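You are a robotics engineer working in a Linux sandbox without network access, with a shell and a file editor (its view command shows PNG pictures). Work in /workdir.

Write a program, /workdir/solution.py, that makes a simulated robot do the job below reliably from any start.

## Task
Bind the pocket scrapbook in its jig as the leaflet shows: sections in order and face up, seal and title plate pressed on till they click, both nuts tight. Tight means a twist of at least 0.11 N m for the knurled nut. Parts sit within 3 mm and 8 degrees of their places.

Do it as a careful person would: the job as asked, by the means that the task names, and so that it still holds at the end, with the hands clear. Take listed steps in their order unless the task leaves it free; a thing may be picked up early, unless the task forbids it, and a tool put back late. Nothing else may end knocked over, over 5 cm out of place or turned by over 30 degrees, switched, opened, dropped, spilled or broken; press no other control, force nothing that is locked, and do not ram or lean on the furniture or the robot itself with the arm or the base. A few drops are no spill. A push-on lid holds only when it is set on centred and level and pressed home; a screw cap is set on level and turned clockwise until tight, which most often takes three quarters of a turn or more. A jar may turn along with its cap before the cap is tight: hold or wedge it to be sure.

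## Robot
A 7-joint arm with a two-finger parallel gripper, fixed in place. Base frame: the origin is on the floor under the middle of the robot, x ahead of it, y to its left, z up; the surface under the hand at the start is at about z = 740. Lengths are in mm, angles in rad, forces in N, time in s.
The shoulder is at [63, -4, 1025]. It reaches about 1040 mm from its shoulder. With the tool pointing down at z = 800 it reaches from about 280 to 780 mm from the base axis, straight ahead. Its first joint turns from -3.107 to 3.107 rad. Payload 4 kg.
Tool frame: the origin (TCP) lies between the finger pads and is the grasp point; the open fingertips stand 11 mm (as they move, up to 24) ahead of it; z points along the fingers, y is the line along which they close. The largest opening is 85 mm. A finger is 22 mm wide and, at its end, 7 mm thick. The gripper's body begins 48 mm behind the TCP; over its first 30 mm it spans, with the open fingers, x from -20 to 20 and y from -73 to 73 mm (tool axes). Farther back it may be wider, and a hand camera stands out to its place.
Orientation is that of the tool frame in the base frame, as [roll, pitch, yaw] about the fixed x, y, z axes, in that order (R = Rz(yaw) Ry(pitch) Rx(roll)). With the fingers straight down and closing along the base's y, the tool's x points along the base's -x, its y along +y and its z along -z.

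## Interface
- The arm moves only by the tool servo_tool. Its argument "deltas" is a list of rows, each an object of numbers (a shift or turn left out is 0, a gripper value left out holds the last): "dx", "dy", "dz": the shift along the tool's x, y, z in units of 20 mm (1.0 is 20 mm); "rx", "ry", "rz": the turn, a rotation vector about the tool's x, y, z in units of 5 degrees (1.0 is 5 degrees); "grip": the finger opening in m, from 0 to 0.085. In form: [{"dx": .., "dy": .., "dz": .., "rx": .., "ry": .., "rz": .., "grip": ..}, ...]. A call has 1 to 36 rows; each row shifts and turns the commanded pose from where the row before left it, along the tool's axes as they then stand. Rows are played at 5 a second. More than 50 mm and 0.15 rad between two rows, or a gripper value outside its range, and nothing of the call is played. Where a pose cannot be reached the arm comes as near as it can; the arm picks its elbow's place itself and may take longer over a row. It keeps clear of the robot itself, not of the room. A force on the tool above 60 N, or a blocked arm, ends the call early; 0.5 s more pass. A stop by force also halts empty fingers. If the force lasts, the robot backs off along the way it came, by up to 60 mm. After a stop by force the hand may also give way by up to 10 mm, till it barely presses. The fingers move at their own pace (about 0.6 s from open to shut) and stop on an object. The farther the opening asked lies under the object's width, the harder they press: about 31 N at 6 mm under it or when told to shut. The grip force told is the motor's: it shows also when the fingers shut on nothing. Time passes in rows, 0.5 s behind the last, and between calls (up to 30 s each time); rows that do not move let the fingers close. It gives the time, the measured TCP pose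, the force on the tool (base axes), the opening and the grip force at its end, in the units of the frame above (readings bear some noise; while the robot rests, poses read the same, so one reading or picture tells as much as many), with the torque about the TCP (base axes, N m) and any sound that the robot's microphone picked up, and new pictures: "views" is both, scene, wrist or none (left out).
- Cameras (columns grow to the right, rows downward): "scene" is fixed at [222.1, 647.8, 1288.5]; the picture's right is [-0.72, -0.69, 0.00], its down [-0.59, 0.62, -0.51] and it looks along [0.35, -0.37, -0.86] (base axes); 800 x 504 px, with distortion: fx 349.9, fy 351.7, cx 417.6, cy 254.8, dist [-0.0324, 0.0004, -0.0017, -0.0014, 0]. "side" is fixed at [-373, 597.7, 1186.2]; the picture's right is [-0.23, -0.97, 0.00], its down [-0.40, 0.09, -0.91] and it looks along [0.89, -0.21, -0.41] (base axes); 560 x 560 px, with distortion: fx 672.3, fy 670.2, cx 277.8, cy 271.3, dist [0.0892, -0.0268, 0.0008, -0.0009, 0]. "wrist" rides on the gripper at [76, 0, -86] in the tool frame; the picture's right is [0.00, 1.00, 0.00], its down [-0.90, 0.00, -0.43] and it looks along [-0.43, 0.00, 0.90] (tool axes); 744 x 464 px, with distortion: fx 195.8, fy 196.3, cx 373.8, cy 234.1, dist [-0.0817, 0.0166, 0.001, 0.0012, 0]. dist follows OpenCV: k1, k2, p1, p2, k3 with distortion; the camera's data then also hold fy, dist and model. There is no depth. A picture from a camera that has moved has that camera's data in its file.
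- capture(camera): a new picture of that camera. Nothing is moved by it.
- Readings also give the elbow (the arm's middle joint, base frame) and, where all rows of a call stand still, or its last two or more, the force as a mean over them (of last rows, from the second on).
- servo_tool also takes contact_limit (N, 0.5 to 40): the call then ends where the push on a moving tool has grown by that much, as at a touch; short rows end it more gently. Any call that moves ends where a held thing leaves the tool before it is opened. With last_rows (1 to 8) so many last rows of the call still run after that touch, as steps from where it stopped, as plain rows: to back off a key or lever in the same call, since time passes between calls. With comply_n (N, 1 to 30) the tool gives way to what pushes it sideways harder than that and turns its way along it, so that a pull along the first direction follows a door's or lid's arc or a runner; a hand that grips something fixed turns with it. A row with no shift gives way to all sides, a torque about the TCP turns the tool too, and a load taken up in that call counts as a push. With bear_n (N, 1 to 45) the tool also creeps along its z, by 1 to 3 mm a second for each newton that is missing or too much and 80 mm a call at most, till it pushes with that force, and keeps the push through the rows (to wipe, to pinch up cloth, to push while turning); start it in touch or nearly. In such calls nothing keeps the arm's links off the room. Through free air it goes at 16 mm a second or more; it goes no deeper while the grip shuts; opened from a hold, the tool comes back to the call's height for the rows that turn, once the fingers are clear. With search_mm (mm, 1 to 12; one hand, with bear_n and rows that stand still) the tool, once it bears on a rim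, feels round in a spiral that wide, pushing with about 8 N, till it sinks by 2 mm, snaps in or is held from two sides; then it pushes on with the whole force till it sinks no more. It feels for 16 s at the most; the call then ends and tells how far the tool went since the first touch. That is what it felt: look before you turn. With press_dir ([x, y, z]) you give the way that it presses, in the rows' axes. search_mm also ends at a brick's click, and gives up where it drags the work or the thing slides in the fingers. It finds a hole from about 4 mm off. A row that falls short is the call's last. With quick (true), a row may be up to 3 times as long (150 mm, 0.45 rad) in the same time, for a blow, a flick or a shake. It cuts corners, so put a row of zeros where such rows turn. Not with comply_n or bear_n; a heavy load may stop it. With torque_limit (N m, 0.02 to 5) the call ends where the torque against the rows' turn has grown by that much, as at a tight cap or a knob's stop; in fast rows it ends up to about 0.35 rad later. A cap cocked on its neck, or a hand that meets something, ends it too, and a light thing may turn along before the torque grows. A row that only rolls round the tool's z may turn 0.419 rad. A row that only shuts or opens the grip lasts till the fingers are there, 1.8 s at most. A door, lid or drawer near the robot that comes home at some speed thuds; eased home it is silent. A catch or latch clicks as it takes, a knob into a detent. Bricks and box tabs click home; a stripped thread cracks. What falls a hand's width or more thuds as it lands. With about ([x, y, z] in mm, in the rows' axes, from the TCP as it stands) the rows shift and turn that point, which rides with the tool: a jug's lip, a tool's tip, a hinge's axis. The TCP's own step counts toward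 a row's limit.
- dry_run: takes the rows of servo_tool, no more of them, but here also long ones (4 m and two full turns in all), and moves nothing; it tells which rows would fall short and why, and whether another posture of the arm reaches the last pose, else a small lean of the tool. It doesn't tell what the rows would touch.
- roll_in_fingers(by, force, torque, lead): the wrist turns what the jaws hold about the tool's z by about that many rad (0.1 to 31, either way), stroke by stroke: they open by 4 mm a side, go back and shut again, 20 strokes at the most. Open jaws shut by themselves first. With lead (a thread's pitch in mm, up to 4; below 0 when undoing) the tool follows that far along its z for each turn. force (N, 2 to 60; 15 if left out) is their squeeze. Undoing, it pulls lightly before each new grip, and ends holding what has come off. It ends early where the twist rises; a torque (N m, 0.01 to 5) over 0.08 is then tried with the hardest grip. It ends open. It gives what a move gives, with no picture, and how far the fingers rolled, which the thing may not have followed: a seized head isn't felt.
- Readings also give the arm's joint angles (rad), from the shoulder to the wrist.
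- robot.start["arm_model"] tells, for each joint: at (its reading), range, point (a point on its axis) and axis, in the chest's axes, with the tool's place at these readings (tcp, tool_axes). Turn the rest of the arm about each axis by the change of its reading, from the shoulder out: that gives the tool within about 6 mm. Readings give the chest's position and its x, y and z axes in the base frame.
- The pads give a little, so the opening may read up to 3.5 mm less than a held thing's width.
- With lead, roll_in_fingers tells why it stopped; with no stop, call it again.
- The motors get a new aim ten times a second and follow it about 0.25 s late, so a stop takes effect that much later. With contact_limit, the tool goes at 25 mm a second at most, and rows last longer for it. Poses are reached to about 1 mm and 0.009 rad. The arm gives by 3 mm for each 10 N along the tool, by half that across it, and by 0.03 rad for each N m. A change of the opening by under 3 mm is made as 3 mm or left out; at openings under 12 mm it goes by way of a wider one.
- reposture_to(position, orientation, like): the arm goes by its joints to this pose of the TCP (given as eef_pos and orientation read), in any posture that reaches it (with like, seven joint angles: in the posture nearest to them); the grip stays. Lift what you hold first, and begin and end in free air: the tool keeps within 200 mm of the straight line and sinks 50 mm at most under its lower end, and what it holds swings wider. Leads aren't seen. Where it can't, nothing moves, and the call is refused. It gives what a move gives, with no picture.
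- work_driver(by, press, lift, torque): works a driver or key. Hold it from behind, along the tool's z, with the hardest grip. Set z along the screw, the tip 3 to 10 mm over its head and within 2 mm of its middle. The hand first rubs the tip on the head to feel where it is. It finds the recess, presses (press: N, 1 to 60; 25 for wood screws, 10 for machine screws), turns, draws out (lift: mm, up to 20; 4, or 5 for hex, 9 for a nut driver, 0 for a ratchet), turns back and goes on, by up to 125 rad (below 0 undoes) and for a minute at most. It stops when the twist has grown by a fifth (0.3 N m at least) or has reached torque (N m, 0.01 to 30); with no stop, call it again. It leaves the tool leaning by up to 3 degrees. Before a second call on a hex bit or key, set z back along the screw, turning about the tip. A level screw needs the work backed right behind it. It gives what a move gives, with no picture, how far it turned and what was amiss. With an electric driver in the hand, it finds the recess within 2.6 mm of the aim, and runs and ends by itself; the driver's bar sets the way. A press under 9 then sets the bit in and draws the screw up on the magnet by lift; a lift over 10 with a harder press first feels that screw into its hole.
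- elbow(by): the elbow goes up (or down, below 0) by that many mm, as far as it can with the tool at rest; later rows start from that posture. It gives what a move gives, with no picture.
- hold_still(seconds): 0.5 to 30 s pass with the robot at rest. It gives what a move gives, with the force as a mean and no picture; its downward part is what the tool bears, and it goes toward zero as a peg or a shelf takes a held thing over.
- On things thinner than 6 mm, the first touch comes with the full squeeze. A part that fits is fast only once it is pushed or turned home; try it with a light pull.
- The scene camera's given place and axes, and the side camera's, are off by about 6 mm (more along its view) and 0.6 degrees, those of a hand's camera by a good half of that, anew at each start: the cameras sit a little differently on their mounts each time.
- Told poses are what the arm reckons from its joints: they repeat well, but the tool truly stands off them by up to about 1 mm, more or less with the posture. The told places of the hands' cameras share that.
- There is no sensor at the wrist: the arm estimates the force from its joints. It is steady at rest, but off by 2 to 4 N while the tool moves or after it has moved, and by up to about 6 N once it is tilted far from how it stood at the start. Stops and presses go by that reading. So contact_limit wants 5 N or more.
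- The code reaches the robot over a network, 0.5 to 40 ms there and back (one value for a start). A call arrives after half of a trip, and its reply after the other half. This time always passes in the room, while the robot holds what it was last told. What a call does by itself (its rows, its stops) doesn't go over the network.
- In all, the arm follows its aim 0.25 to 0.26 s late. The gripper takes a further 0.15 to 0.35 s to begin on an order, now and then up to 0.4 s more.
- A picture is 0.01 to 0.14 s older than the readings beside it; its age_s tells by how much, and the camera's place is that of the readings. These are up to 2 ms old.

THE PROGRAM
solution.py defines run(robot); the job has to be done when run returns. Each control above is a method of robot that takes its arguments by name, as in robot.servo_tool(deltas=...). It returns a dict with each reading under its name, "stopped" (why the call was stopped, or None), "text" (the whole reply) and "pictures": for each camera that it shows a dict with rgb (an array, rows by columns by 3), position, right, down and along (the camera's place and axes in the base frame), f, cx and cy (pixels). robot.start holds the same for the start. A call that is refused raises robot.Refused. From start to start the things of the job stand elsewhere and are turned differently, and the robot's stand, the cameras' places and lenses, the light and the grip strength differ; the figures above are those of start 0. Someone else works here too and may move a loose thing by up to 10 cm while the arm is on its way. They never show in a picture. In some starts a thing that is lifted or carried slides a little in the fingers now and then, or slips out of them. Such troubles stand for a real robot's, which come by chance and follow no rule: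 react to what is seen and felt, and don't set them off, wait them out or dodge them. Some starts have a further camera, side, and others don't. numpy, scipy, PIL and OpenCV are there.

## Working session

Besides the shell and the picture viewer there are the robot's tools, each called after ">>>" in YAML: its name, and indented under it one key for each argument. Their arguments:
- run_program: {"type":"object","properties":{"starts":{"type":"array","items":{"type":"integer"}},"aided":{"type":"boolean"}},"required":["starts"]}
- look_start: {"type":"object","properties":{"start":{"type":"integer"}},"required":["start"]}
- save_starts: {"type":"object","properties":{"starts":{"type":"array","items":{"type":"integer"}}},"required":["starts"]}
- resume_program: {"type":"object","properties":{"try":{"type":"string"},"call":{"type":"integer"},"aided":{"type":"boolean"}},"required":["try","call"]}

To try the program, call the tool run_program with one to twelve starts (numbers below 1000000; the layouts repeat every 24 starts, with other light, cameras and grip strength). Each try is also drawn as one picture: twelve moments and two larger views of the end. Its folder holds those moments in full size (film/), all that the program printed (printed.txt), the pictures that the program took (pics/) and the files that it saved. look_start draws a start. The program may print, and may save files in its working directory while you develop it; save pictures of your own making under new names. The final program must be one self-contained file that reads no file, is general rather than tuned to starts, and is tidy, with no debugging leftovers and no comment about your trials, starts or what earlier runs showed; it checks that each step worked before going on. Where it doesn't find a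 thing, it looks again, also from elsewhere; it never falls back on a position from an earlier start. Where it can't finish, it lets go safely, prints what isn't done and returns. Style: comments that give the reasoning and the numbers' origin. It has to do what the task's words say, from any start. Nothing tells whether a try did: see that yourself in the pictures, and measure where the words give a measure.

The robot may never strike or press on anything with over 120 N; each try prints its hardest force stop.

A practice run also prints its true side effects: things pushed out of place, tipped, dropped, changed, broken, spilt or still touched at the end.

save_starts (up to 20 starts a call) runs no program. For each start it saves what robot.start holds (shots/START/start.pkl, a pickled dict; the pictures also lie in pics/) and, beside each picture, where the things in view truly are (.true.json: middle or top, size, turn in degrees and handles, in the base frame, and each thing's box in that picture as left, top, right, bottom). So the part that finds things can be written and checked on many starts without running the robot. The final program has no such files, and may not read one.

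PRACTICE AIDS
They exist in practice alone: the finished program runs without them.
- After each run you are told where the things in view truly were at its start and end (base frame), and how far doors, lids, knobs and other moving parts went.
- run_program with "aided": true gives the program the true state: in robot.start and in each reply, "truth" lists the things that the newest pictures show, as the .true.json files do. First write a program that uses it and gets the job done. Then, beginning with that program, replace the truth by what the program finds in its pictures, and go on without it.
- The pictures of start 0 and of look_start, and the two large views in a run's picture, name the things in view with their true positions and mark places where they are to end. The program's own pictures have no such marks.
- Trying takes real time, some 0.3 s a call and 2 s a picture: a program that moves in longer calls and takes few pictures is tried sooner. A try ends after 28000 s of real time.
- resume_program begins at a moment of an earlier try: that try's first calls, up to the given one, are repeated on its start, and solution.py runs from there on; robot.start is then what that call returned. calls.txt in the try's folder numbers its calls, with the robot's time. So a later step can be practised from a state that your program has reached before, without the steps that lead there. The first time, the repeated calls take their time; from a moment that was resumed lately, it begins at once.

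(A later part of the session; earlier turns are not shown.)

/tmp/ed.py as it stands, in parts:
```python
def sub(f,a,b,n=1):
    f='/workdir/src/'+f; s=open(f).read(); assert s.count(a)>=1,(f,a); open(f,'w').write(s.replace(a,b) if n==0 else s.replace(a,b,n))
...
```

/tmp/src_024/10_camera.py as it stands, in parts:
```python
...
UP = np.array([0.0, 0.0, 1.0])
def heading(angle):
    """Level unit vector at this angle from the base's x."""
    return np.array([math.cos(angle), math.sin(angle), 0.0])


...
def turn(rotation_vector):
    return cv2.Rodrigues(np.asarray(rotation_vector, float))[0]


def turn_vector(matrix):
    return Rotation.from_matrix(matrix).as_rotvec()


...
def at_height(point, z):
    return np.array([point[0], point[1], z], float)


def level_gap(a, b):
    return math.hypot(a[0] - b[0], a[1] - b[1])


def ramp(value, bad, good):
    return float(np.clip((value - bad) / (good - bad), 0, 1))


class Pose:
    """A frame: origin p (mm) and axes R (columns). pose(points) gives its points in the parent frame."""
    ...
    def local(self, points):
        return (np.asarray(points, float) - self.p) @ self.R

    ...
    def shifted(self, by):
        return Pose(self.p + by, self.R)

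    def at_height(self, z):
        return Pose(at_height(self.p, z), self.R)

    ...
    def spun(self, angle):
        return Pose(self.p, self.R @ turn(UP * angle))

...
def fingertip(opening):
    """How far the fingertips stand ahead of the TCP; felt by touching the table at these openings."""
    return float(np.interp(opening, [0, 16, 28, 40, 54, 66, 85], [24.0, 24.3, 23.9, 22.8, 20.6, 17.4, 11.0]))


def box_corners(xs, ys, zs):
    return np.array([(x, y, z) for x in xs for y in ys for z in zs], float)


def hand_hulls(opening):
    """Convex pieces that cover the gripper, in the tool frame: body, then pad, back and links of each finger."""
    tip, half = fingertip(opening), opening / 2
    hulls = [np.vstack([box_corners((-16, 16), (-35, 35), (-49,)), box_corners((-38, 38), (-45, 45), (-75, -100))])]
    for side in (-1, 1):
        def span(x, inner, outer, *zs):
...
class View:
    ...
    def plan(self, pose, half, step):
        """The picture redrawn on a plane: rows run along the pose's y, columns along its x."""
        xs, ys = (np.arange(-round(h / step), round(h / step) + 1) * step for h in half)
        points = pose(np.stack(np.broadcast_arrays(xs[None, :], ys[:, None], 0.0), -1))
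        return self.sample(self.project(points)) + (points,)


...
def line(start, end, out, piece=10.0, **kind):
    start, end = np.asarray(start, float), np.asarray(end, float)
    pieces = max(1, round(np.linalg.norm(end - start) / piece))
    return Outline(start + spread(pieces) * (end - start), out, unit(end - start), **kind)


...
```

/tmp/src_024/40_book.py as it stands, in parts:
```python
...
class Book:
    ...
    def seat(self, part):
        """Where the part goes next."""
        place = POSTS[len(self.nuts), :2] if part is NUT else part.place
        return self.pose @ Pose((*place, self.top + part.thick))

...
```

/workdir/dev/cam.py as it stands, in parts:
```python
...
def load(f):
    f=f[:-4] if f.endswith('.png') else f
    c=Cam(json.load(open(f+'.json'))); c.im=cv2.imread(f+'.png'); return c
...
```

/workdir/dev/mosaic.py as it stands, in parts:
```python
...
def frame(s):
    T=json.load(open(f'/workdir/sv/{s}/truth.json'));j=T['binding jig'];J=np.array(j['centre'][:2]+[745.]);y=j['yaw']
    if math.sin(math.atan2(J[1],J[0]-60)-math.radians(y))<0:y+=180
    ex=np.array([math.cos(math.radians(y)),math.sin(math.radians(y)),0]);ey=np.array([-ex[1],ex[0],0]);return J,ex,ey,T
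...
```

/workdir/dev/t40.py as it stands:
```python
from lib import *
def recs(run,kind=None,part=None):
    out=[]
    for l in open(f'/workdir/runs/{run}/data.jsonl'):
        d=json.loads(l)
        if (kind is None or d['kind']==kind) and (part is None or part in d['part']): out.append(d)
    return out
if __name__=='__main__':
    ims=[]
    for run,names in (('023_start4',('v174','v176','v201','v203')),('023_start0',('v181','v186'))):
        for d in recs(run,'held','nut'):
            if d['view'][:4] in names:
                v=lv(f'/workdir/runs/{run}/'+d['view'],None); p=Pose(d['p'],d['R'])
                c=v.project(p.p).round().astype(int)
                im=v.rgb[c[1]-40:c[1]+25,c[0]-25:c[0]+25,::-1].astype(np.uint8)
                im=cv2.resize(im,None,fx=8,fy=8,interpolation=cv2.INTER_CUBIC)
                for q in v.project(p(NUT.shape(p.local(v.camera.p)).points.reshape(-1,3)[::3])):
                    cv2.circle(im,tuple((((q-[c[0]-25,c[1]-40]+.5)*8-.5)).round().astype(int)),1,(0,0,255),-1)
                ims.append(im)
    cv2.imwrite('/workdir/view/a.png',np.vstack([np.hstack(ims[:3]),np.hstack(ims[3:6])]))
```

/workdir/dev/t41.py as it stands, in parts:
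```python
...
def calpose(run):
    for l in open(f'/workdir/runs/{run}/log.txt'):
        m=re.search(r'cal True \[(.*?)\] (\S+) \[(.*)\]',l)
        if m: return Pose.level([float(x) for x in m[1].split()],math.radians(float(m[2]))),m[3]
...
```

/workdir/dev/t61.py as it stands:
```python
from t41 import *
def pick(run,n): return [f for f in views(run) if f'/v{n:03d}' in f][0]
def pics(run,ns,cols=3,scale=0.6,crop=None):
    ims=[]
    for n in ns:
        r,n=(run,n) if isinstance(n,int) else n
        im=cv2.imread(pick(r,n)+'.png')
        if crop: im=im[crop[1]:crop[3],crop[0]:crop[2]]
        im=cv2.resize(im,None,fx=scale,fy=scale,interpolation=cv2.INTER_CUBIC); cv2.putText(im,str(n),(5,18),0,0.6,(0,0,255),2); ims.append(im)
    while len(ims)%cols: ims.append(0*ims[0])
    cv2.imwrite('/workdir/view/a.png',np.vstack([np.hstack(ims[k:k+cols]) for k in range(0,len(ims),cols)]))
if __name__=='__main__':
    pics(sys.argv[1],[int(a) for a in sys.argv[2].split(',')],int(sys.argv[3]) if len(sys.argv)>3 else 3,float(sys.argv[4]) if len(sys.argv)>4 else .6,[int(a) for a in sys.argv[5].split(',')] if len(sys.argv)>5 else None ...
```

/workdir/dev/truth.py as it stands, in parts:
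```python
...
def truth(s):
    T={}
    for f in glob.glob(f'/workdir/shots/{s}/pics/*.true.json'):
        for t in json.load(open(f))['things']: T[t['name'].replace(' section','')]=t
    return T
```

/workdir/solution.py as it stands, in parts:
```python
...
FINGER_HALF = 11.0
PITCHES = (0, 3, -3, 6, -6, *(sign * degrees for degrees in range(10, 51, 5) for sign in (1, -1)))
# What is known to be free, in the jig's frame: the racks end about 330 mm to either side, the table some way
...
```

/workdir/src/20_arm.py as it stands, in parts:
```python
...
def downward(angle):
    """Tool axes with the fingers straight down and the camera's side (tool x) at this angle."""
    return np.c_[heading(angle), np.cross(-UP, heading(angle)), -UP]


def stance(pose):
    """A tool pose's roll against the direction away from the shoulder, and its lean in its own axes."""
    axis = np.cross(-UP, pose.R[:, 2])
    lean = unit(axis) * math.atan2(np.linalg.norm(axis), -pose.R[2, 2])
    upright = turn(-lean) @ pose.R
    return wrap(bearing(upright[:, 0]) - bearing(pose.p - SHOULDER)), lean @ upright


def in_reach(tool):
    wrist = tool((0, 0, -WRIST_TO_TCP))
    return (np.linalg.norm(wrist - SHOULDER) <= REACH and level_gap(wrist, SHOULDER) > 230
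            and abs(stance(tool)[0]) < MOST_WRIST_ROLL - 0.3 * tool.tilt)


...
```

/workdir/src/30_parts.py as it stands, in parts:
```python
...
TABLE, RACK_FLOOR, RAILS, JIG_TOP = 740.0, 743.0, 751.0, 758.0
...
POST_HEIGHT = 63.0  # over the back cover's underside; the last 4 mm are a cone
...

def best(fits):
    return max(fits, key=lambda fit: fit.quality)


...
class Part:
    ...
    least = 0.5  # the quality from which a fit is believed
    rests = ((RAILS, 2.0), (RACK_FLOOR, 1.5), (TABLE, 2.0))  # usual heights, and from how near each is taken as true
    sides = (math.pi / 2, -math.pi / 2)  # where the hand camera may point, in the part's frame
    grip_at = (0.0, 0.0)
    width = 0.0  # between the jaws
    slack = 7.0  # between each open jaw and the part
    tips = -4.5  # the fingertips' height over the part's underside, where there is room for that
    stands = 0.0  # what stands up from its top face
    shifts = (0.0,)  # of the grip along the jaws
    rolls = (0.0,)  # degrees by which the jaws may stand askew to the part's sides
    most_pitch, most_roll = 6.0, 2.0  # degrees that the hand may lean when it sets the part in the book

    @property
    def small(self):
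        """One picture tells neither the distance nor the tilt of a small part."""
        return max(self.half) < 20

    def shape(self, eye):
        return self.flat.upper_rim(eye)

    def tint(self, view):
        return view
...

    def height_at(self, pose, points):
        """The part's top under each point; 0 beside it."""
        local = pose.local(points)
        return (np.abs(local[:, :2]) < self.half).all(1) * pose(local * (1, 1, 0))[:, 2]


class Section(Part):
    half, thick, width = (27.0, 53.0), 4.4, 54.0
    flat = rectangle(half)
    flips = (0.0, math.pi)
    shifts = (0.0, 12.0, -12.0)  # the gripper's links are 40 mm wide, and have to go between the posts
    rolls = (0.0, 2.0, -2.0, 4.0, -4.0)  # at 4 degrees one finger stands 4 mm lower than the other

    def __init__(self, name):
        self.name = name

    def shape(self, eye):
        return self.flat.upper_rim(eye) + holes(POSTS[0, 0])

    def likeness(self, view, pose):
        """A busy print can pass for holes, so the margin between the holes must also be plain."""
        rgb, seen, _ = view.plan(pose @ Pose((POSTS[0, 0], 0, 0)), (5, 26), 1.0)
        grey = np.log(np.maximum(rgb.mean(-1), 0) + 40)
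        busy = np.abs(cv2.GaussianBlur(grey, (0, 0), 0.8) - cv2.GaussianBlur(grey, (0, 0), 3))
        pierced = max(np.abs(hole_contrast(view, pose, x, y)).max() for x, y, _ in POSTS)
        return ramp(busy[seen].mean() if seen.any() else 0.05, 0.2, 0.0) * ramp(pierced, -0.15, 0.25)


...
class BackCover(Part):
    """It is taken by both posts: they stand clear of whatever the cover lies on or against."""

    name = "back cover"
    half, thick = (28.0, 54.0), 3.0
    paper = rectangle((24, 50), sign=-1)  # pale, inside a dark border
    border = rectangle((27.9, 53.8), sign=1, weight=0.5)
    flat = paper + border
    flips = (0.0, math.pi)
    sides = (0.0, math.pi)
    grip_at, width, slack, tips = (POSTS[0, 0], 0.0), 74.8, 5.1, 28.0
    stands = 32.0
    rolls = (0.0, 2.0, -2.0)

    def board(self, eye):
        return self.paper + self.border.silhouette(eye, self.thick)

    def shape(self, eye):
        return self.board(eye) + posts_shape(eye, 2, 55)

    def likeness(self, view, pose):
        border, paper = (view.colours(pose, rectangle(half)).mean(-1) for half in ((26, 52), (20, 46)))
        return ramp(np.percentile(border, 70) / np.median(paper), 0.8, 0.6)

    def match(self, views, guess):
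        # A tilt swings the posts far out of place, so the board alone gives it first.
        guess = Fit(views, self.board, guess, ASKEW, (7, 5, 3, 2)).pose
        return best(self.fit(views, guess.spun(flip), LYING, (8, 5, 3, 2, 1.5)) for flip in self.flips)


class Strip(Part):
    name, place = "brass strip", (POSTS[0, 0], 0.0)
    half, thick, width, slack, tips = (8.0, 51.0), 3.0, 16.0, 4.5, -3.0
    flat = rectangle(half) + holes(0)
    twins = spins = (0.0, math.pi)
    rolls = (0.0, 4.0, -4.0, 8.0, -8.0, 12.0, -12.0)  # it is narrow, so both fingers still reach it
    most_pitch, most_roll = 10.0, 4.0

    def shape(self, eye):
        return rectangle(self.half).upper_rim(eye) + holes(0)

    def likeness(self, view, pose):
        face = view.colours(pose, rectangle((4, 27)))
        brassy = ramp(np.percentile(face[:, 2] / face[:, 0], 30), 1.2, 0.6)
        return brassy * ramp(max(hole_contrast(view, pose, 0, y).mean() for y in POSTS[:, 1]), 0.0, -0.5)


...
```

```bash
cd /workdir; cat dev/t41.py | head -30; python -c "
import json;d=json.load(open('sv/0/truth.json'));
for k in list(d)[:2]+['brass spine strip','title plate']: print(k,d[k])"; ls runs/024_start101 | grep png | sed 's/.png//' | tail -60 | tr '\n' ' '; grep -E "grasp" runs/024_start101/log.txt | cut -c1-110
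```

```text
from t40 import *
import re
def views(run):
    return sorted(f[:-4] for f in glob.glob(f'/workdir/runs/{run}/v*.png'))
def steps(run):
    out=[]
    for l in open(f'/workdir/runs/{run}/log.txt'):
        m=re.match(r'\[(\d+) c(\d+) v(\d+)\] == (\w+) (.*?) ?cpu',l)
        if m: out.append((int(m[3]),m[4],m[5]))
    return out
def calpose(run):
    for l in open(f'/workdir/runs/{run}/log.txt'):
        m=re.search(r'cal True \[(.*?)\] (\S+) \[(.*)\]',l)
        if m: return Pose.level([float(x) for x in m[1].split()],math.radians(float(m[2]))),m[3]
if __name__=='__main__':
  for s in map(int,sys.argv[1:]):
    run=f'023_start{s}'; lay,mt=calpose(run); print(run,lay.p,mt); t=tr(s%24); j=[v for k,v in t.items() if 'jig' in k][0]
    print('true jig',lay.local(tpose(j).p),j['yaw']-math.degrees(lay.yaw))
    st=steps(run); vs=views(run); names={b.name:b for b in BOARDS}
    book=Book(lay); book.layers=[BACK]; g=lay
    for (v0,kind,name),(v1,_,_) in zip(st,st[1:]):
        if name not in names: continue
        seg=vs[v0:v1]; gate=[f for f in seg if 'approach' in f]; vb=[f for f in seg if 'view_book' in f][-2:]
        def ff(fs,blank=False):
            V=[lv(f,None) for f in fs]
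            f=book.fit(V,g); q=lay.inverse()@f.pose
            return f'{q.p[0]:5.1f},{q.p[1]:5.1f},{q.p[2]:5.1f} {math.degrees(q.yaw):5.1f} s{f.support:.2f}',f.pose
        a=ff(gate[-1:])[0]; book.layers.append(names[name]); b,p=ff(vb)
        print(f'{name[:6]:6s} gate {a} | top {ff(vb[:1])[0]} | side {ff(vb[1:])[0]} | both {b}')
        g=Pose.level(at_height(p.p,JIG_TOP),p.yaw)
binding jig {'name': 'binding jig', 'centre': [425.0, 470.0, 751.0], 'size': [100.0, 150.0, 23.0], 'yaw': 0.0, 'tilt': 0, 'foot_top_z': [740.0, 763.0]}
back cover {'name': 'back cover', 'centre': [269.0, 339.0, 783.0], 'size': [56.0, 108.0, 63.0], 'yaw': -3.0, 'tilt': 0, 'foot_top_z': [751.0, 814.0]}
brass spine strip {'name': 'brass spine strip', 'centre': [409.0, 598.0, 752.0], 'size': [16.0, 102.0, 3.0], 'yaw': 82.0, 'tilt': 0, 'foot_top_z': [751.0, 754.0]}
title plate {'name': 'title plate', 'centre': [443.0, 355.0, 753.0], 'size': [30.0, 18.0, 5.0], 'yaw': 5.0, 'tilt': 0, 'foot_top_z': [751.0, 756.0]}
v199_close_in v200_close_in v201_close_in v202_check_hold v203_look_past_load v204_check_hold v205_look_closely v206_find v207_close_in v208_look_closely v209_find v210_close_in v211_look_closely v212_find v213_close_in v214_look_closely v215_find v216_close_in v217_look_closely v218_find v219_close_in v220_look_closely v221_find v222_close_in v223_look_closely v224_find v225_close_in v226_look_closely v227_find v228_close_in v229_look_closely v230_find v231_close_in v232_look_closely v233_find v234_close_in v235_look_closely v236_look_closely v237_look_closely v238_look_closely v239_look_closely v240_look_closely v241_look_closely v242_look_closely v243_look_closely v244_look_closely v245_look_closely v246_look_closely v247_find v248_close_in v249_look_closely v250_find v251_close_in v252_look_closely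 v253_find v254_close_in v255_close_in v256_check_hold v257_look_past_load v258_check_hold [54 c25 v12]  grasp back cover (16.7,165.0,758.4 y-91.9 t14.4) side 180 lean [0. 6.] roll 29 doubt 3.7 w 0.1
[132 c77 v34]  grasp road map section (235.3,22.0,756.0 y-8.3 t0.1) side 90 lean [0. 6.] roll 44 doubt 3.6 w 2
[169 c105 v42]  grasp marbled section (-360.1,-58.7,755.7 y2.3 t0.0) side 90 lean [-0. -0.] roll 0 doubt 7.4 w
[211 c133 v50]  grasp ledger section (219.8,-116.9,755.4 y-4.3 t0.0) side 90 lean [ 0. -0.] roll 57 doubt 7.6 
[238 c156 v58]  grasp bus ticket section (-186.8,84.6,755.9 y0.2 t0.0) side 90 lean [-0.  0.] roll 17 doubt 8.
[270 c179 v66]  grasp postage section (322.2,12.2,755.5 y-8.1 t0.0) side 90 lean [ 0. 25.] roll 49 doubt 5.9 w
[288 c193 v69]  grasp postage section (220.0,-116.3,755.7 y-4.8 t0.0) side 90 lean [ 0. -0.] roll 56 doubt 6.6
[315 c216 v77]  grasp music section (-272.0,-57.2,755.9 y2.2 t0.0) side 90 lean [0. 0.] roll 13 doubt 5.5 w 3.
[345 c239 v85]  grasp blue patterned section (147.9,32.0,755.8 y-4.3 t0.0) side 90 lean [-0. -0.] roll 43 doub
[374 c263 v93]  grasp moth section (-363.0,81.2,755.9 y0.2 t0.0) side 90 lean [-0. -0.] roll -2 doubt 9.5 w 3.
[407 c286 v101]  grasp dictionary section (307.0,-126.7,755.2 y-8.4 t0.0) side 90 lean [0. 0.] roll 57 doubt 4
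[436 c310 v109]  grasp shell section (-274.8,82.7,755.7 y2.2 t0.0) side 90 lean [-0. -0.] roll 10 doubt 5.5 w 
[473 c338 v117]  grasp front cover (132.3,-107.1,753.4 y-6.3 t0.0) side 90 lean [-0. -0.] roll 50 doubt 6.2 w 
[506 c363 v126]  grasp title plate (-12.1,-161.4,756.0 y-5.5 t0.0) side 0 lean [0. 0.] roll -44 doubt 3.4 w 0.
[536 c385 v131]  grasp seal (-75.6,-157.4,758.0 y-1.0 t0.0) side 0 lean [0. 0.] roll -46 doubt 8.4 w 0.1
[574 c409 v137]  grasp brass strip (70.7,169.9,754.2 y85.5 t0.0) side -90 lean [4. 0.] roll -60 doubt 2.4 w 0.
[617 c437 v147]  grasp nut (168.2,127.4,755.6 y-2.5 t0.0) side 45 lean [-0. 10.] roll -5 doubt 2.9 w 0.1
[710 c500 v174]  grasp tipped nut (45.7,178.5,758.4 y175.2 t0.0) side 180 lean [0. 6.] roll -62 doubt 4.9 w 0.
[823 c569 v202]  grasp nut (-155.3,192.7,750.5 y-2.5 t0.0) side 150 lean [0. 0.] roll 75 doubt 2.9 w 0.1
[1236 c717 v256]  grasp nut (147.2,30.4,753.5 y-2.5 t0.0) side 45 lean [0. 0.] roll -1 doubt 2.1 w 0.1
```

```bash
cd /workdir; cat > dev/t70.py <<'E'
from t61 import *
run='024_start101'
lay,_=calpose(run)
ims=[]
for n,c in ((230,(170,-30)),(233,(170,-30)),(247,(100,60)),(125,(-40,-150))):
    v=lv(pick(run,n),None); c=lay.local(v.camera.p)[:2]*1 if n!=125 else np.array(c)
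    rgb,seen,_=v.plan(Pose(lay((c[0],c[1]-40*(n!=125),0))*[1,1,0]+[0,0,749],lay.R),(200,150),0.8)
    im=np.ascontiguousarray(rgb[::-1,:,::-1].clip(0,255).astype(np.uint8))
    for k in range(0,400,50): cv2.line(im,(int(k/.8),0),(int(k/.8),8),(0,0,255),1)
    for k in range(0,300,50): cv2.line(im,(0,int(k/.8)),(8,int(k/.8)),(0,0,255),1)
    cv2.putText(im,f'{n} {c.round()}',(10,25),0,.6,(0,0,255),2); ims.append(im)
cv2.imwrite('view/a.png',np.vstack([np.hstack(ims[:2]),np.hstack(ims[2:])]))
E
python dev/t70.py
```

```text
(no output)
```

View /workdir/view/a.png

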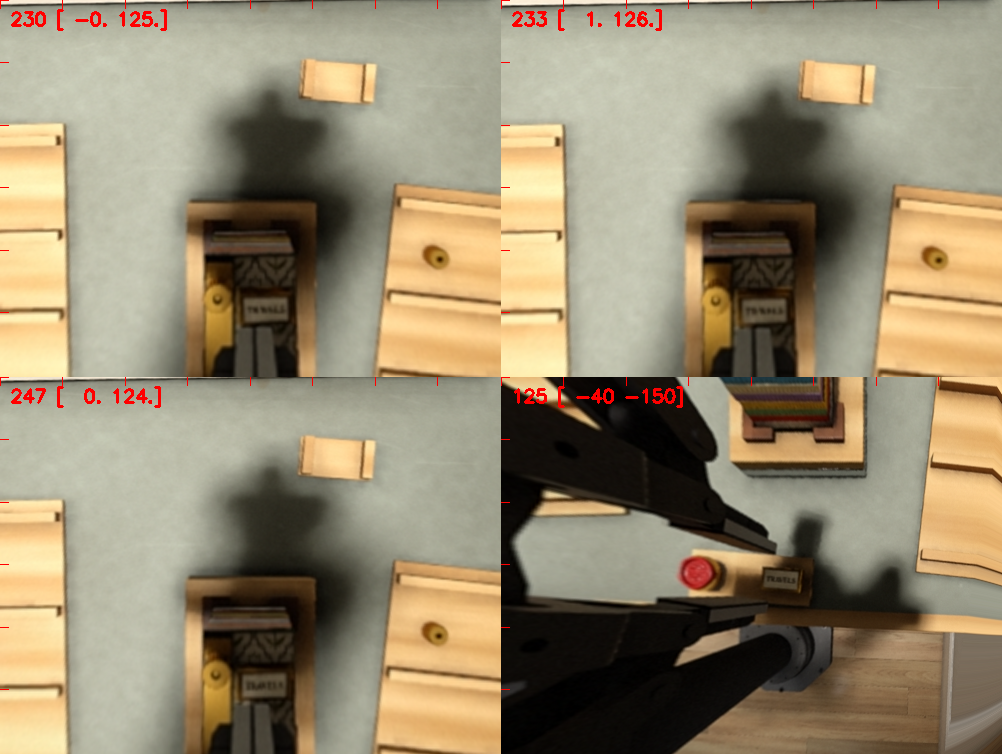

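```bash
cd /workdir; cp -r src /tmp/src_031; cat /tmp/ed.py; cat > src/57_grasp.py <<'E'


# ---------------------------------------------------------------- choosing a grasp

FINGER_HALF = 11.0
PITCHES = (0, 3, -3, 6, -6, *(sign * degrees for degrees in range(10, 51, 5) for sign in (1, -1)))
LEAST_COVER = 1.2  # mm of a part's edge that the pads need
# What is known to be free, in the jig's frame: the racks end about 330 mm to either side, the table some way
# beyond, and the leaflet leans back from about 170 mm behind the jig.
FREE_SIDE, FREE_BACK = 410.0, 170.0


@functools.cache
def hand_points(opening):
    """Points all over the hand, a few mm apart, in the tool frame: gripper, camera housing and wrist."""
    wrist = np.array([48 * heading(k * math.pi / 4) + z * UP for k in range(8) for z in (-110, -310)])
    hulls = hand_hulls(opening) + [box_corners((50, 100), (-25, 25), (-75, -130)), wrist]
    points = np.vstack([(hull[:, None] * share + hull * (1 - share)).reshape(-1, 3)
                        for hull in hulls for share in np.linspace(0, 0.5, 5)])
    return points[np.unique(np.round(points / 4), axis=0, return_index=True)[1]]


@functools.cache
def tip_points(opening):
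    across = np.array([0, 4, 7.5]) + opening / 2
    return box_corners(np.linspace(-FINGER_HALF, FINGER_HALF, 7), np.r_[across, -across], (fingertip(opening),))


class Relief:
    """A map of the heights round a point: all that is known to lie there but one track, widened by a cell."""

    CELL, CELLS = 1.5, 170

    def __init__(self, stock, centre, without=None):
        steps = np.arange(-self.CELLS, self.CELLS + 1) * self.CELL
        points = box_corners(steps + centre[0], steps + centre[1], (JIG_TOP,))
        tops = [stock.book.height_at(points)]
        tops += [box_height(pose, half, points) for pose, half in stock.blocks(without) if level_gap(pose.p, centre) < 300]
        self.heights = cv2.dilate(np.maximum(np.max(tops, 0), TABLE).reshape(len(steps), -1), np.ones((3, 3)))
        self.corner = points[0, :2]

    def at(self, points):
        cells = np.clip(np.round((points[..., :2] - self.corner) / self.CELL).astype(int), 0, 2 * self.CELLS)
        return self.heights[cells[..., 0], cells[..., 1]]

    def depth(self, points):
        """How deep (mm) the deepest of these points lies in something; below 0 if all are clear."""
        return (self.at(points) - points[..., 2]).max()


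class Grasp:
    """A way to hold a part. tool is the tool's pose in the part's frame.

    A pitch (about the line on which the jaws close) or a roll leans the hand back toward the robot, for parts
    that an upright hand can't reach, or away from what a part leans on.
    """

    def __init__(self, part, side, pitch, roll, shift, slack):
        pitched = downward(side) @ turn((0, math.radians(pitch), 0))
        R = pitched @ turn((math.radians(roll), 0, 0))
        higher, corner = part.width / 2 * abs(R[2, 1]), FINGER_HALF * abs(pitched[2, 0])
        depth = max(part.thick - part.tips, higher + 4 - part.stands)
        # Leaning fingers meet the part with their lowest corner, so they go on till that is at its middle.
        tip = np.array([*part.grip_at, -depth]) + shift * heading(side) + FINGER_HALF * at_height(pitched[:, 2], 0)
        self.part, self.side = part, side
        self.width = part.width * math.cos(math.radians(roll))
        self.opening = min(round(self.width + 2 * slack), 85)
        self.tool = Pose(tip - R[:, 2] * fingertip(self.width), R)
        self.way_out = UP - 0.5 * at_height(R[:, 2], 0)
        self.cover = part.stands + depth - higher + 0.75 * corner  # how much of the edge the higher pad has
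        self.room = 0.0  # under the fingertips, once they are shut
        self.upright = abs(pitch) <= part.most_pitch and abs(roll) <= part.most_roll and abs(shift) <= part.most_shift

    def over(self, pose, height=0.0, back=0.0):
        """The tool's pose on its way in to a part at pose; back draws the camera more nearly over the part."""
        return pose @ self.tool.shifted(height * self.way_out - back * self.upright * heading(self.side))

    def way_in(self, pose):
        far = ((80, 64), (50, 26)) if self.part.small else ((75, 35), (50, 17))
        return [self.over(pose, height, back) for height, back in (*far, (30, 0), (15, 0), (0, 0))]

    def keep_clear(self, pose, relief):
        """Takes the part higher up where the fingertips would meet something."""
        tips = self.over(pose)(np.vstack([tip_points(self.opening), tip_points(round(self.width))]))
        room = -relief.depth(tips)
        if self.part.small:  # whatever it lies on is likely to be wider
            room = min(room, pose.local(tips)[:, 2].min() + self.part.thick)
        lift = max(0.5 - room, 0.0)
        self.tool, self.cover, self.room = self.tool.shifted(lift * UP), self.cover - lift, room + lift

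    def spin_for(self, seat):
        """The seat, turned as the part allows, that suits the wrist best; None if the hand can't get there."""
        seats = [seat.spun(spin) for spin in self.part.spins]
        seats = [s for s in seats if self.upright and in_reach(self.over(s)) and in_reach(self.over(s, 50))]
        return min(seats, key=lambda s: abs(stance(self.over(s))[0]), default=None)


def crowding(tools, opening, point, stock):
    """How far (mm) the hand stands out of the space known to be free, when it works at this point."""
    points, at = hand_points(opening), stock.layout.local(point)
    hand = np.vstack([stock.layout.local(tool(points)) for tool in tools])
    height = hand[:, 2] + JIG_TOP - TABLE
    beside = np.abs(hand[:, 0]).max() - max(FREE_SIDE, abs(at[0]) + 25)
    behind = (hand[:, 1] - 0.5 * height).max() - max(FREE_BACK, at[1] + 15)
    low = RAILS + 15 - TABLE - height[np.tile(points[:, 2] < -40, len(tools))].min()  # the body over the racks
    return max(beside, 0) + max(behind, 0) + 10 * max(low, 0)


def choose_grasp(part, pose, stock, relief, failed=(), most=150.0):
    """The easiest grasp on a part at pose, best one that can take it straight to the book; None if there is none.

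    Costs are in degrees of pitch, up to most. failed holds tool poses that came to nothing; their like is avoided.
    """
    rolls = [roll for roll in part.rolls if abs(roll) <= part.most_level_roll + math.degrees(pose.tilt)]
    choices = [(abs(pitch) + 3 * abs(roll) + 0.15 * abs(shift) + 3 * (part.slack - slack), side, pitch, roll, shift, slack)
               for side, pitch, roll, shift, slack
               in itertools.product(part.sides, PITCHES, rolls, part.shifts, (part.slack, 2.5))]
    chosen, least = None, most
    for cost, *choice in sorted(choices):
        if cost >= least:
            break
        grasp = Grasp(part, *choice)
        if not in_reach(grasp.over(pose)):
            continue
        grasp.keep_clear(pose, relief)
        tool = grasp.over(pose)
        if grasp.cover < LEAST_COVER + 0.5 or not in_reach(grasp.over(pose, 25)):
            continue
        cost += abs(stance(tool)[0]) + 15 * max(3.8 - grasp.cover, 0)
        cost += 25 * (grasp.spin_for(stock.book.seat(part)) is None)  # it would have to be set down and taken again
        cost += sum(20 * ramp(level_gap(tool.p, f.p) / 20 + np.linalg.norm(turn_vector(f.R.T @ tool.R)), 1, 0)
                    for f in failed)
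        if cost >= least:
            continue
        way = grasp.way_in(pose)
        cost += crowding(way[::4], grasp.opening, pose.p, stock)
        if cost < least and relief.depth(np.vstack([step(hand_points(grasp.opening)) for step in way])) < 0.5:
            chosen, least = grasp, cost
    return chosen
E
python - <<'E'
import sys; sys.path.insert(0,'/tmp')
from ed import *
f='/workdir/src/30_parts.py'
sub(f,'''    shifts = (0.0,)  # of the grip along the jaws
    rolls = (0.0,)  # degrees by which the jaws may stand askew to the part's sides
    most_pitch, most_roll = 6.0, 2.0  # degrees that the hand may lean when it sets the part in the book
''','''    shifts = (0.0,)  # of the grip along the jaws
    rolls = (0.0,)  # degrees by which the jaws may stand askew to the part's sides
    most_level_roll = 4.0  # for a part that lies level; one finger then stands 4 mm lower on a board than the other
    most_pitch, most_roll = 6.0, 2.0  # degrees that the hand may lean when it sets the part in the book
    most_shift = 12.0  # the gripper's links are 40 mm wide, and have to go between the posts
''')
sub(f,'''    def height_at(self, pose, points):
        """The part's top under each point; 0 beside it."""
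        local = pose.local(points)
        return (np.abs(local[:, :2]) < self.half).all(1) * pose(local * (1, 1, 0))[:, 2]

''','')
sub(f,'''    shifts = (0.0, 12.0, -12.0)  # the gripper's links are 40 mm wide, and have to go between the posts
    rolls = (0.0, 2.0, -2.0, 4.0, -4.0)  # at 4 degrees one finger stands 4 mm lower than the other
''','''    shifts = either_way(12, 24, 35, 45)
    rolls = either_way(2, 4, 8, 13, 19)
''')
sub(f,'''    stands = 32.0
    rolls = (0.0, 2.0, -2.0)
''','''    stands = 60.0
    rolls = either_way(2)
    most_pitch = 30.0  # the posts hold the fingers well clear of the jig
''')
sub(f,'''    rolls = (0.0, 4.0, -4.0, 8.0, -8.0, 12.0, -12.0)  # it is narrow, so both fingers still reach it
    most_pitch, most_roll = 10.0, 4.0
''','''    shifts = either_way(12, 24, 40)
    rolls = either_way(4, 8, 12, 20, 30)
    most_level_roll, most_pitch, most_roll = 12.0, 10.0, 4.0  # it is narrow, so both fingers still reach it
''')
sub(f,'''def best(fits):''','''def either_way(*values):
    return (0, *(sign * value for value in values for sign in (1, -1)))


def best(fits):''')
f='/workdir/src/57_grasp.py'
sub(f,"PITCHES = (0, 3, -3, 6, -6, *(sign * degrees for degrees in range(10, 51, 5) for sign in (1, -1)))","PITCHES = either_way(3, 6, *range(10, 51, 5))")
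f='/workdir/src/10_camera.py'
sub(f,'''def box_corners(xs, ys, zs):
    return np.array([(x, y, z) for x in xs for y in ys for z in zs], float)
''','''def box_corners(xs, ys, zs):
    return np.stack(np.meshgrid(xs, ys, zs, indexing="ij"), -1).reshape(-1, 3).astype(float)


def box_height(pose, half, points):
    """The height of a box's top face, which lies at pose, over or under each point; 0 beside it."""
    heights = points[:, 2] - pose.local(points)[:, 2] / max(pose.R[2, 2], 0.1)
    return heights * (np.abs(pose.local(np.c_[points[:, :2], heights])[:, :2]) < half).all(1)
''')
E
grep -n "stands" src/*.py
```

```text
def sub(f,a,b,n=1):
    f='/workdir/src/'+f; s=open(f).read(); assert s.count(a)>=1,(f,a); open(f,'w').write(s.replace(a,b) if n==0 else s.replace(a,b,n))
def cut(f,a,b,new):
    f='/workdir/src/'+f; s=open(f).read(); i=s.index(a); j=s.index(b,i+1) if b else len(s); open(f,'w').write(s[:i]+new+s[j:])
src/20_arm.py:104:        """The angle by which the elbow stands aside from its highest place."""
src/30_parts.py:67:    stands = 0.0  # what stands up from its top face
src/30_parts.py:176:    rolls = (0.0, 2.0, -2.0, 4.0, -4.0)  # at 4 degrees one finger stands 4 mm lower than the other
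src/30_parts.py:209:    stands = 32.0
src/30_parts.py:249:    rests = ((RAILS, 6.0), (RACK_FLOOR, 1.5), (TABLE, 2.0))  # their stands are as high as the rails
src/30_parts.py:252:    tips = 0.5  # the fingers land on the frame, which stands 1.5 mm proud, when the emblem has just entered it
src/30_parts.py:273:        return pose @ Pose(((scores.argmax() - len(scores) // 2) * 0.25 - 0.3, 0, 0))  # it stands 0.3 mm to the right
src/50_stock.py:6:    """The bare table's colour, which stands for the light and the camera's colour cast."""
src/57_grasp.py:62:        depth = max(part.thick - part.tips, higher + 4 - part.stands)
src/57_grasp.py:70:        self.cover = part.stands + depth - higher + 0.75 * corner  # how much of the edge the higher pad has
src/57_grasp.py:99:    """How far (mm) the hand stands out of the space known to be free, when it works at this point."""
src/60_job.py:6:CARRY_HEIGHT = JIG_TOP + BRACKET_HEIGHT + 7  # only the book stands higher, and a part that slips out falls flat
src/60_job.py:210:        arm.settle(grasp.over(track.pose, part.thick + 8 - min(part.tips, 0) + part.stands), within=0.8)
src/60_job.py:392:        """Brings the held part to the book, and measures where that stands now."""Traceback (most recent call last):
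  File "<stdin>", line 4, in <module>
  File "/tmp/ed.py", line 2, in sub
    f='/workdir/src/'+f; s=open(f).read(); assert s.count(a)>=1,(f,a); open(f,'w').write(s.replace(a,b) if n==0 else s.replace(a,b,n))
                           ~~~~^^^
FileNotFoundError: [Errno 2] No such file or directory: '/workdir/src//workdir/src/30_parts.py'
```

```bash
cd /workdir; python - <<'E'
import sys; sys.path.insert(0,'/tmp')
from ed import *
f='30_parts.py'
sub(f,'''    shifts = (0.0,)  # of the grip along the jaws
    rolls = (0.0,)  # degrees by which the jaws may stand askew to the part's sides
    most_pitch, most_roll = 6.0, 2.0  # degrees that the hand may lean when it sets the part in the book
''','''    shifts = (0.0,)  # of the grip along the jaws
    rolls = (0.0,)  # degrees by which the jaws may stand askew to the part's sides
    most_level_roll = 4.0  # for a part that lies level; one finger then stands 4 mm lower on a board than the other
    most_pitch, most_roll = 6.0, 2.0  # degrees that the hand may lean when it sets the part in the book
    most_shift = 12.0  # the gripper's links are 40 mm wide, and have to go between the posts
''')
sub(f,'''    def height_at(self, pose, points):
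        """The part's top under each point; 0 beside it."""
        local = pose.local(points)
        return (np.abs(local[:, :2]) < self.half).all(1) * pose(local * (1, 1, 0))[:, 2]

''','')
sub(f,'''    shifts = (0.0, 12.0, -12.0)  # the gripper's links are 40 mm wide, and have to go between the posts
    rolls = (0.0, 2.0, -2.0, 4.0, -4.0)  # at 4 degrees one finger stands 4 mm lower than the other
''','''    shifts = either_way(12, 24, 35, 45)
    rolls = either_way(2, 4, 8, 13, 19)
''')
sub(f,'''    stands = 32.0
    rolls = (0.0, 2.0, -2.0)
''','''    stands = POST_HEIGHT - thick
    rolls = either_way(2)
    most_pitch = 30.0  # the posts keep the fingers well clear of the jig
''')
sub(f,'''    rolls = (0.0, 4.0, -4.0, 8.0, -8.0, 12.0, -12.0)  # it is narrow, so both fingers still reach it
    most_pitch, most_roll = 10.0, 4.0
''','''    shifts = either_way(12, 24, 40)
    rolls = either_way(4, 8, 12, 20, 30)
    most_level_roll, most_pitch, most_roll = 12.0, 10.0, 4.0  # it is narrow, so both fingers still reach it
''')
sub(f,'''def best(fits):''','''def either_way(*values):
    return (0, *(sign * value for value in values for sign in (1, -1)))


def best(fits):''')
f='57_grasp.py'
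sub(f,"PITCHES = (0, 3, -3, 6, -6, *(sign * degrees for degrees in range(10, 51, 5) for sign in (1, -1)))","PITCHES = either_way(3, 6, *range(10, 51, 5))")
sub(f,'''        self.room = 0.0  # under the fingertips, once they are shut
''','''        self.stroke = part.stands + depth + higher + corner  # from where the lower one clears the part
        self.room = 0.0  # under the fingertips, once they are shut
''')
f='10_camera.py'
sub(f,'''def box_corners(xs, ys, zs):
    return np.array([(x, y, z) for x in xs for y in ys for z in zs], float)
''','''def box_corners(xs, ys, zs):
    return np.stack(np.meshgrid(xs, ys, zs, indexing="ij"), -1).reshape(-1, 3).astype(float)


def box_height(pose, half, points):
    """The height of a box's top face, which lies at pose, over or under each point; 0 beside it."""
    heights = points[:, 2] - pose.local(points)[:, 2] / max(pose.R[2, 2], 0.1)
    return heights * (np.abs(pose.local(np.c_[points[:, :2], heights])[:, :2]) < half).all(1)
''')
E
sed -n 1,12p runs/024_start99/log.txt | cut -c1-150; grep -n "title plate" runs/024_start99/log.txt | head -8 | cut -c1-150
```

```text
[0 c0 v0] == find_jig cpu 0
[32 c16 v8]   book (-4.4,6.1,758.0 y1.0 t0.1)
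[32 c16 v8] cal True [ 385.   -490.92  758.  ] -135.0 [-0.7  -2.92 -6.44 -0.03  0.01  0.38]
[32 c16 v8] == lay_back_cover cpu 6
[35 c18 v9]   note back cover [('(-373.8,-19.3,749.5 y-137.7 t11.4)', 0.82)]
[45 c20 v10]   note back cover [('(-373.6,-18.6,749.4 y-138.0 t11.4)', 0.87)]
[47 c22 v11]   locate q 0.85 (-373.5,-18.6,749.6 y-138.0 t11.5) from (-373.6,-18.6,749.4 y-138.0 t11.4)
[48 c23 v11]  grasp back cover (-373.5,-18.6,749.6 y-138.0 t11.5) side 180 lean [ -0. -25.] roll -72 doubt 2.6 w 0.1
[53 c26 v11]   grip 65 74.4 [0.4, 0.4, 0.9]
[53 c27 v12]   hold [0.01 0.3  0.82] [-0.17 -0.65  0.47] sup 0.86 0.86 op 74.4
[59 c30 v12]   feel put_down True above goal 4.6 side [0.03 0.15] F [0.5, 0.1, 1.4]
[61 c32 v12]  SET ASIDE at (-373.5,-18.6,749.6 y-138.0 t11.5)
192:[581 c430 v141] == press_on title plate cpu 55
193:[584 c432 v142]   note title plate [('(-1.5,-174.1,756.0 y-20.0 t0.0)', 0.87)]
194:[589 c434 v143]   note title plate []
195:[589 c434 v143]   FORGET title plate (-1.5,-174.1,756.0 y-20.0 t0.0)
196:[593 c436 v144]   note title plate []
197:[596 c438 v145]   note title plate [('(-1.6,-174.1,756.0 y-19.5 t0.0)', 0.86)]
198:[602 c440 v146]   note title plate []
199:[602 c440 v146]   FORGET title plate (-1.6,-174.1,756.0 y-19.5 t0.0)
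```

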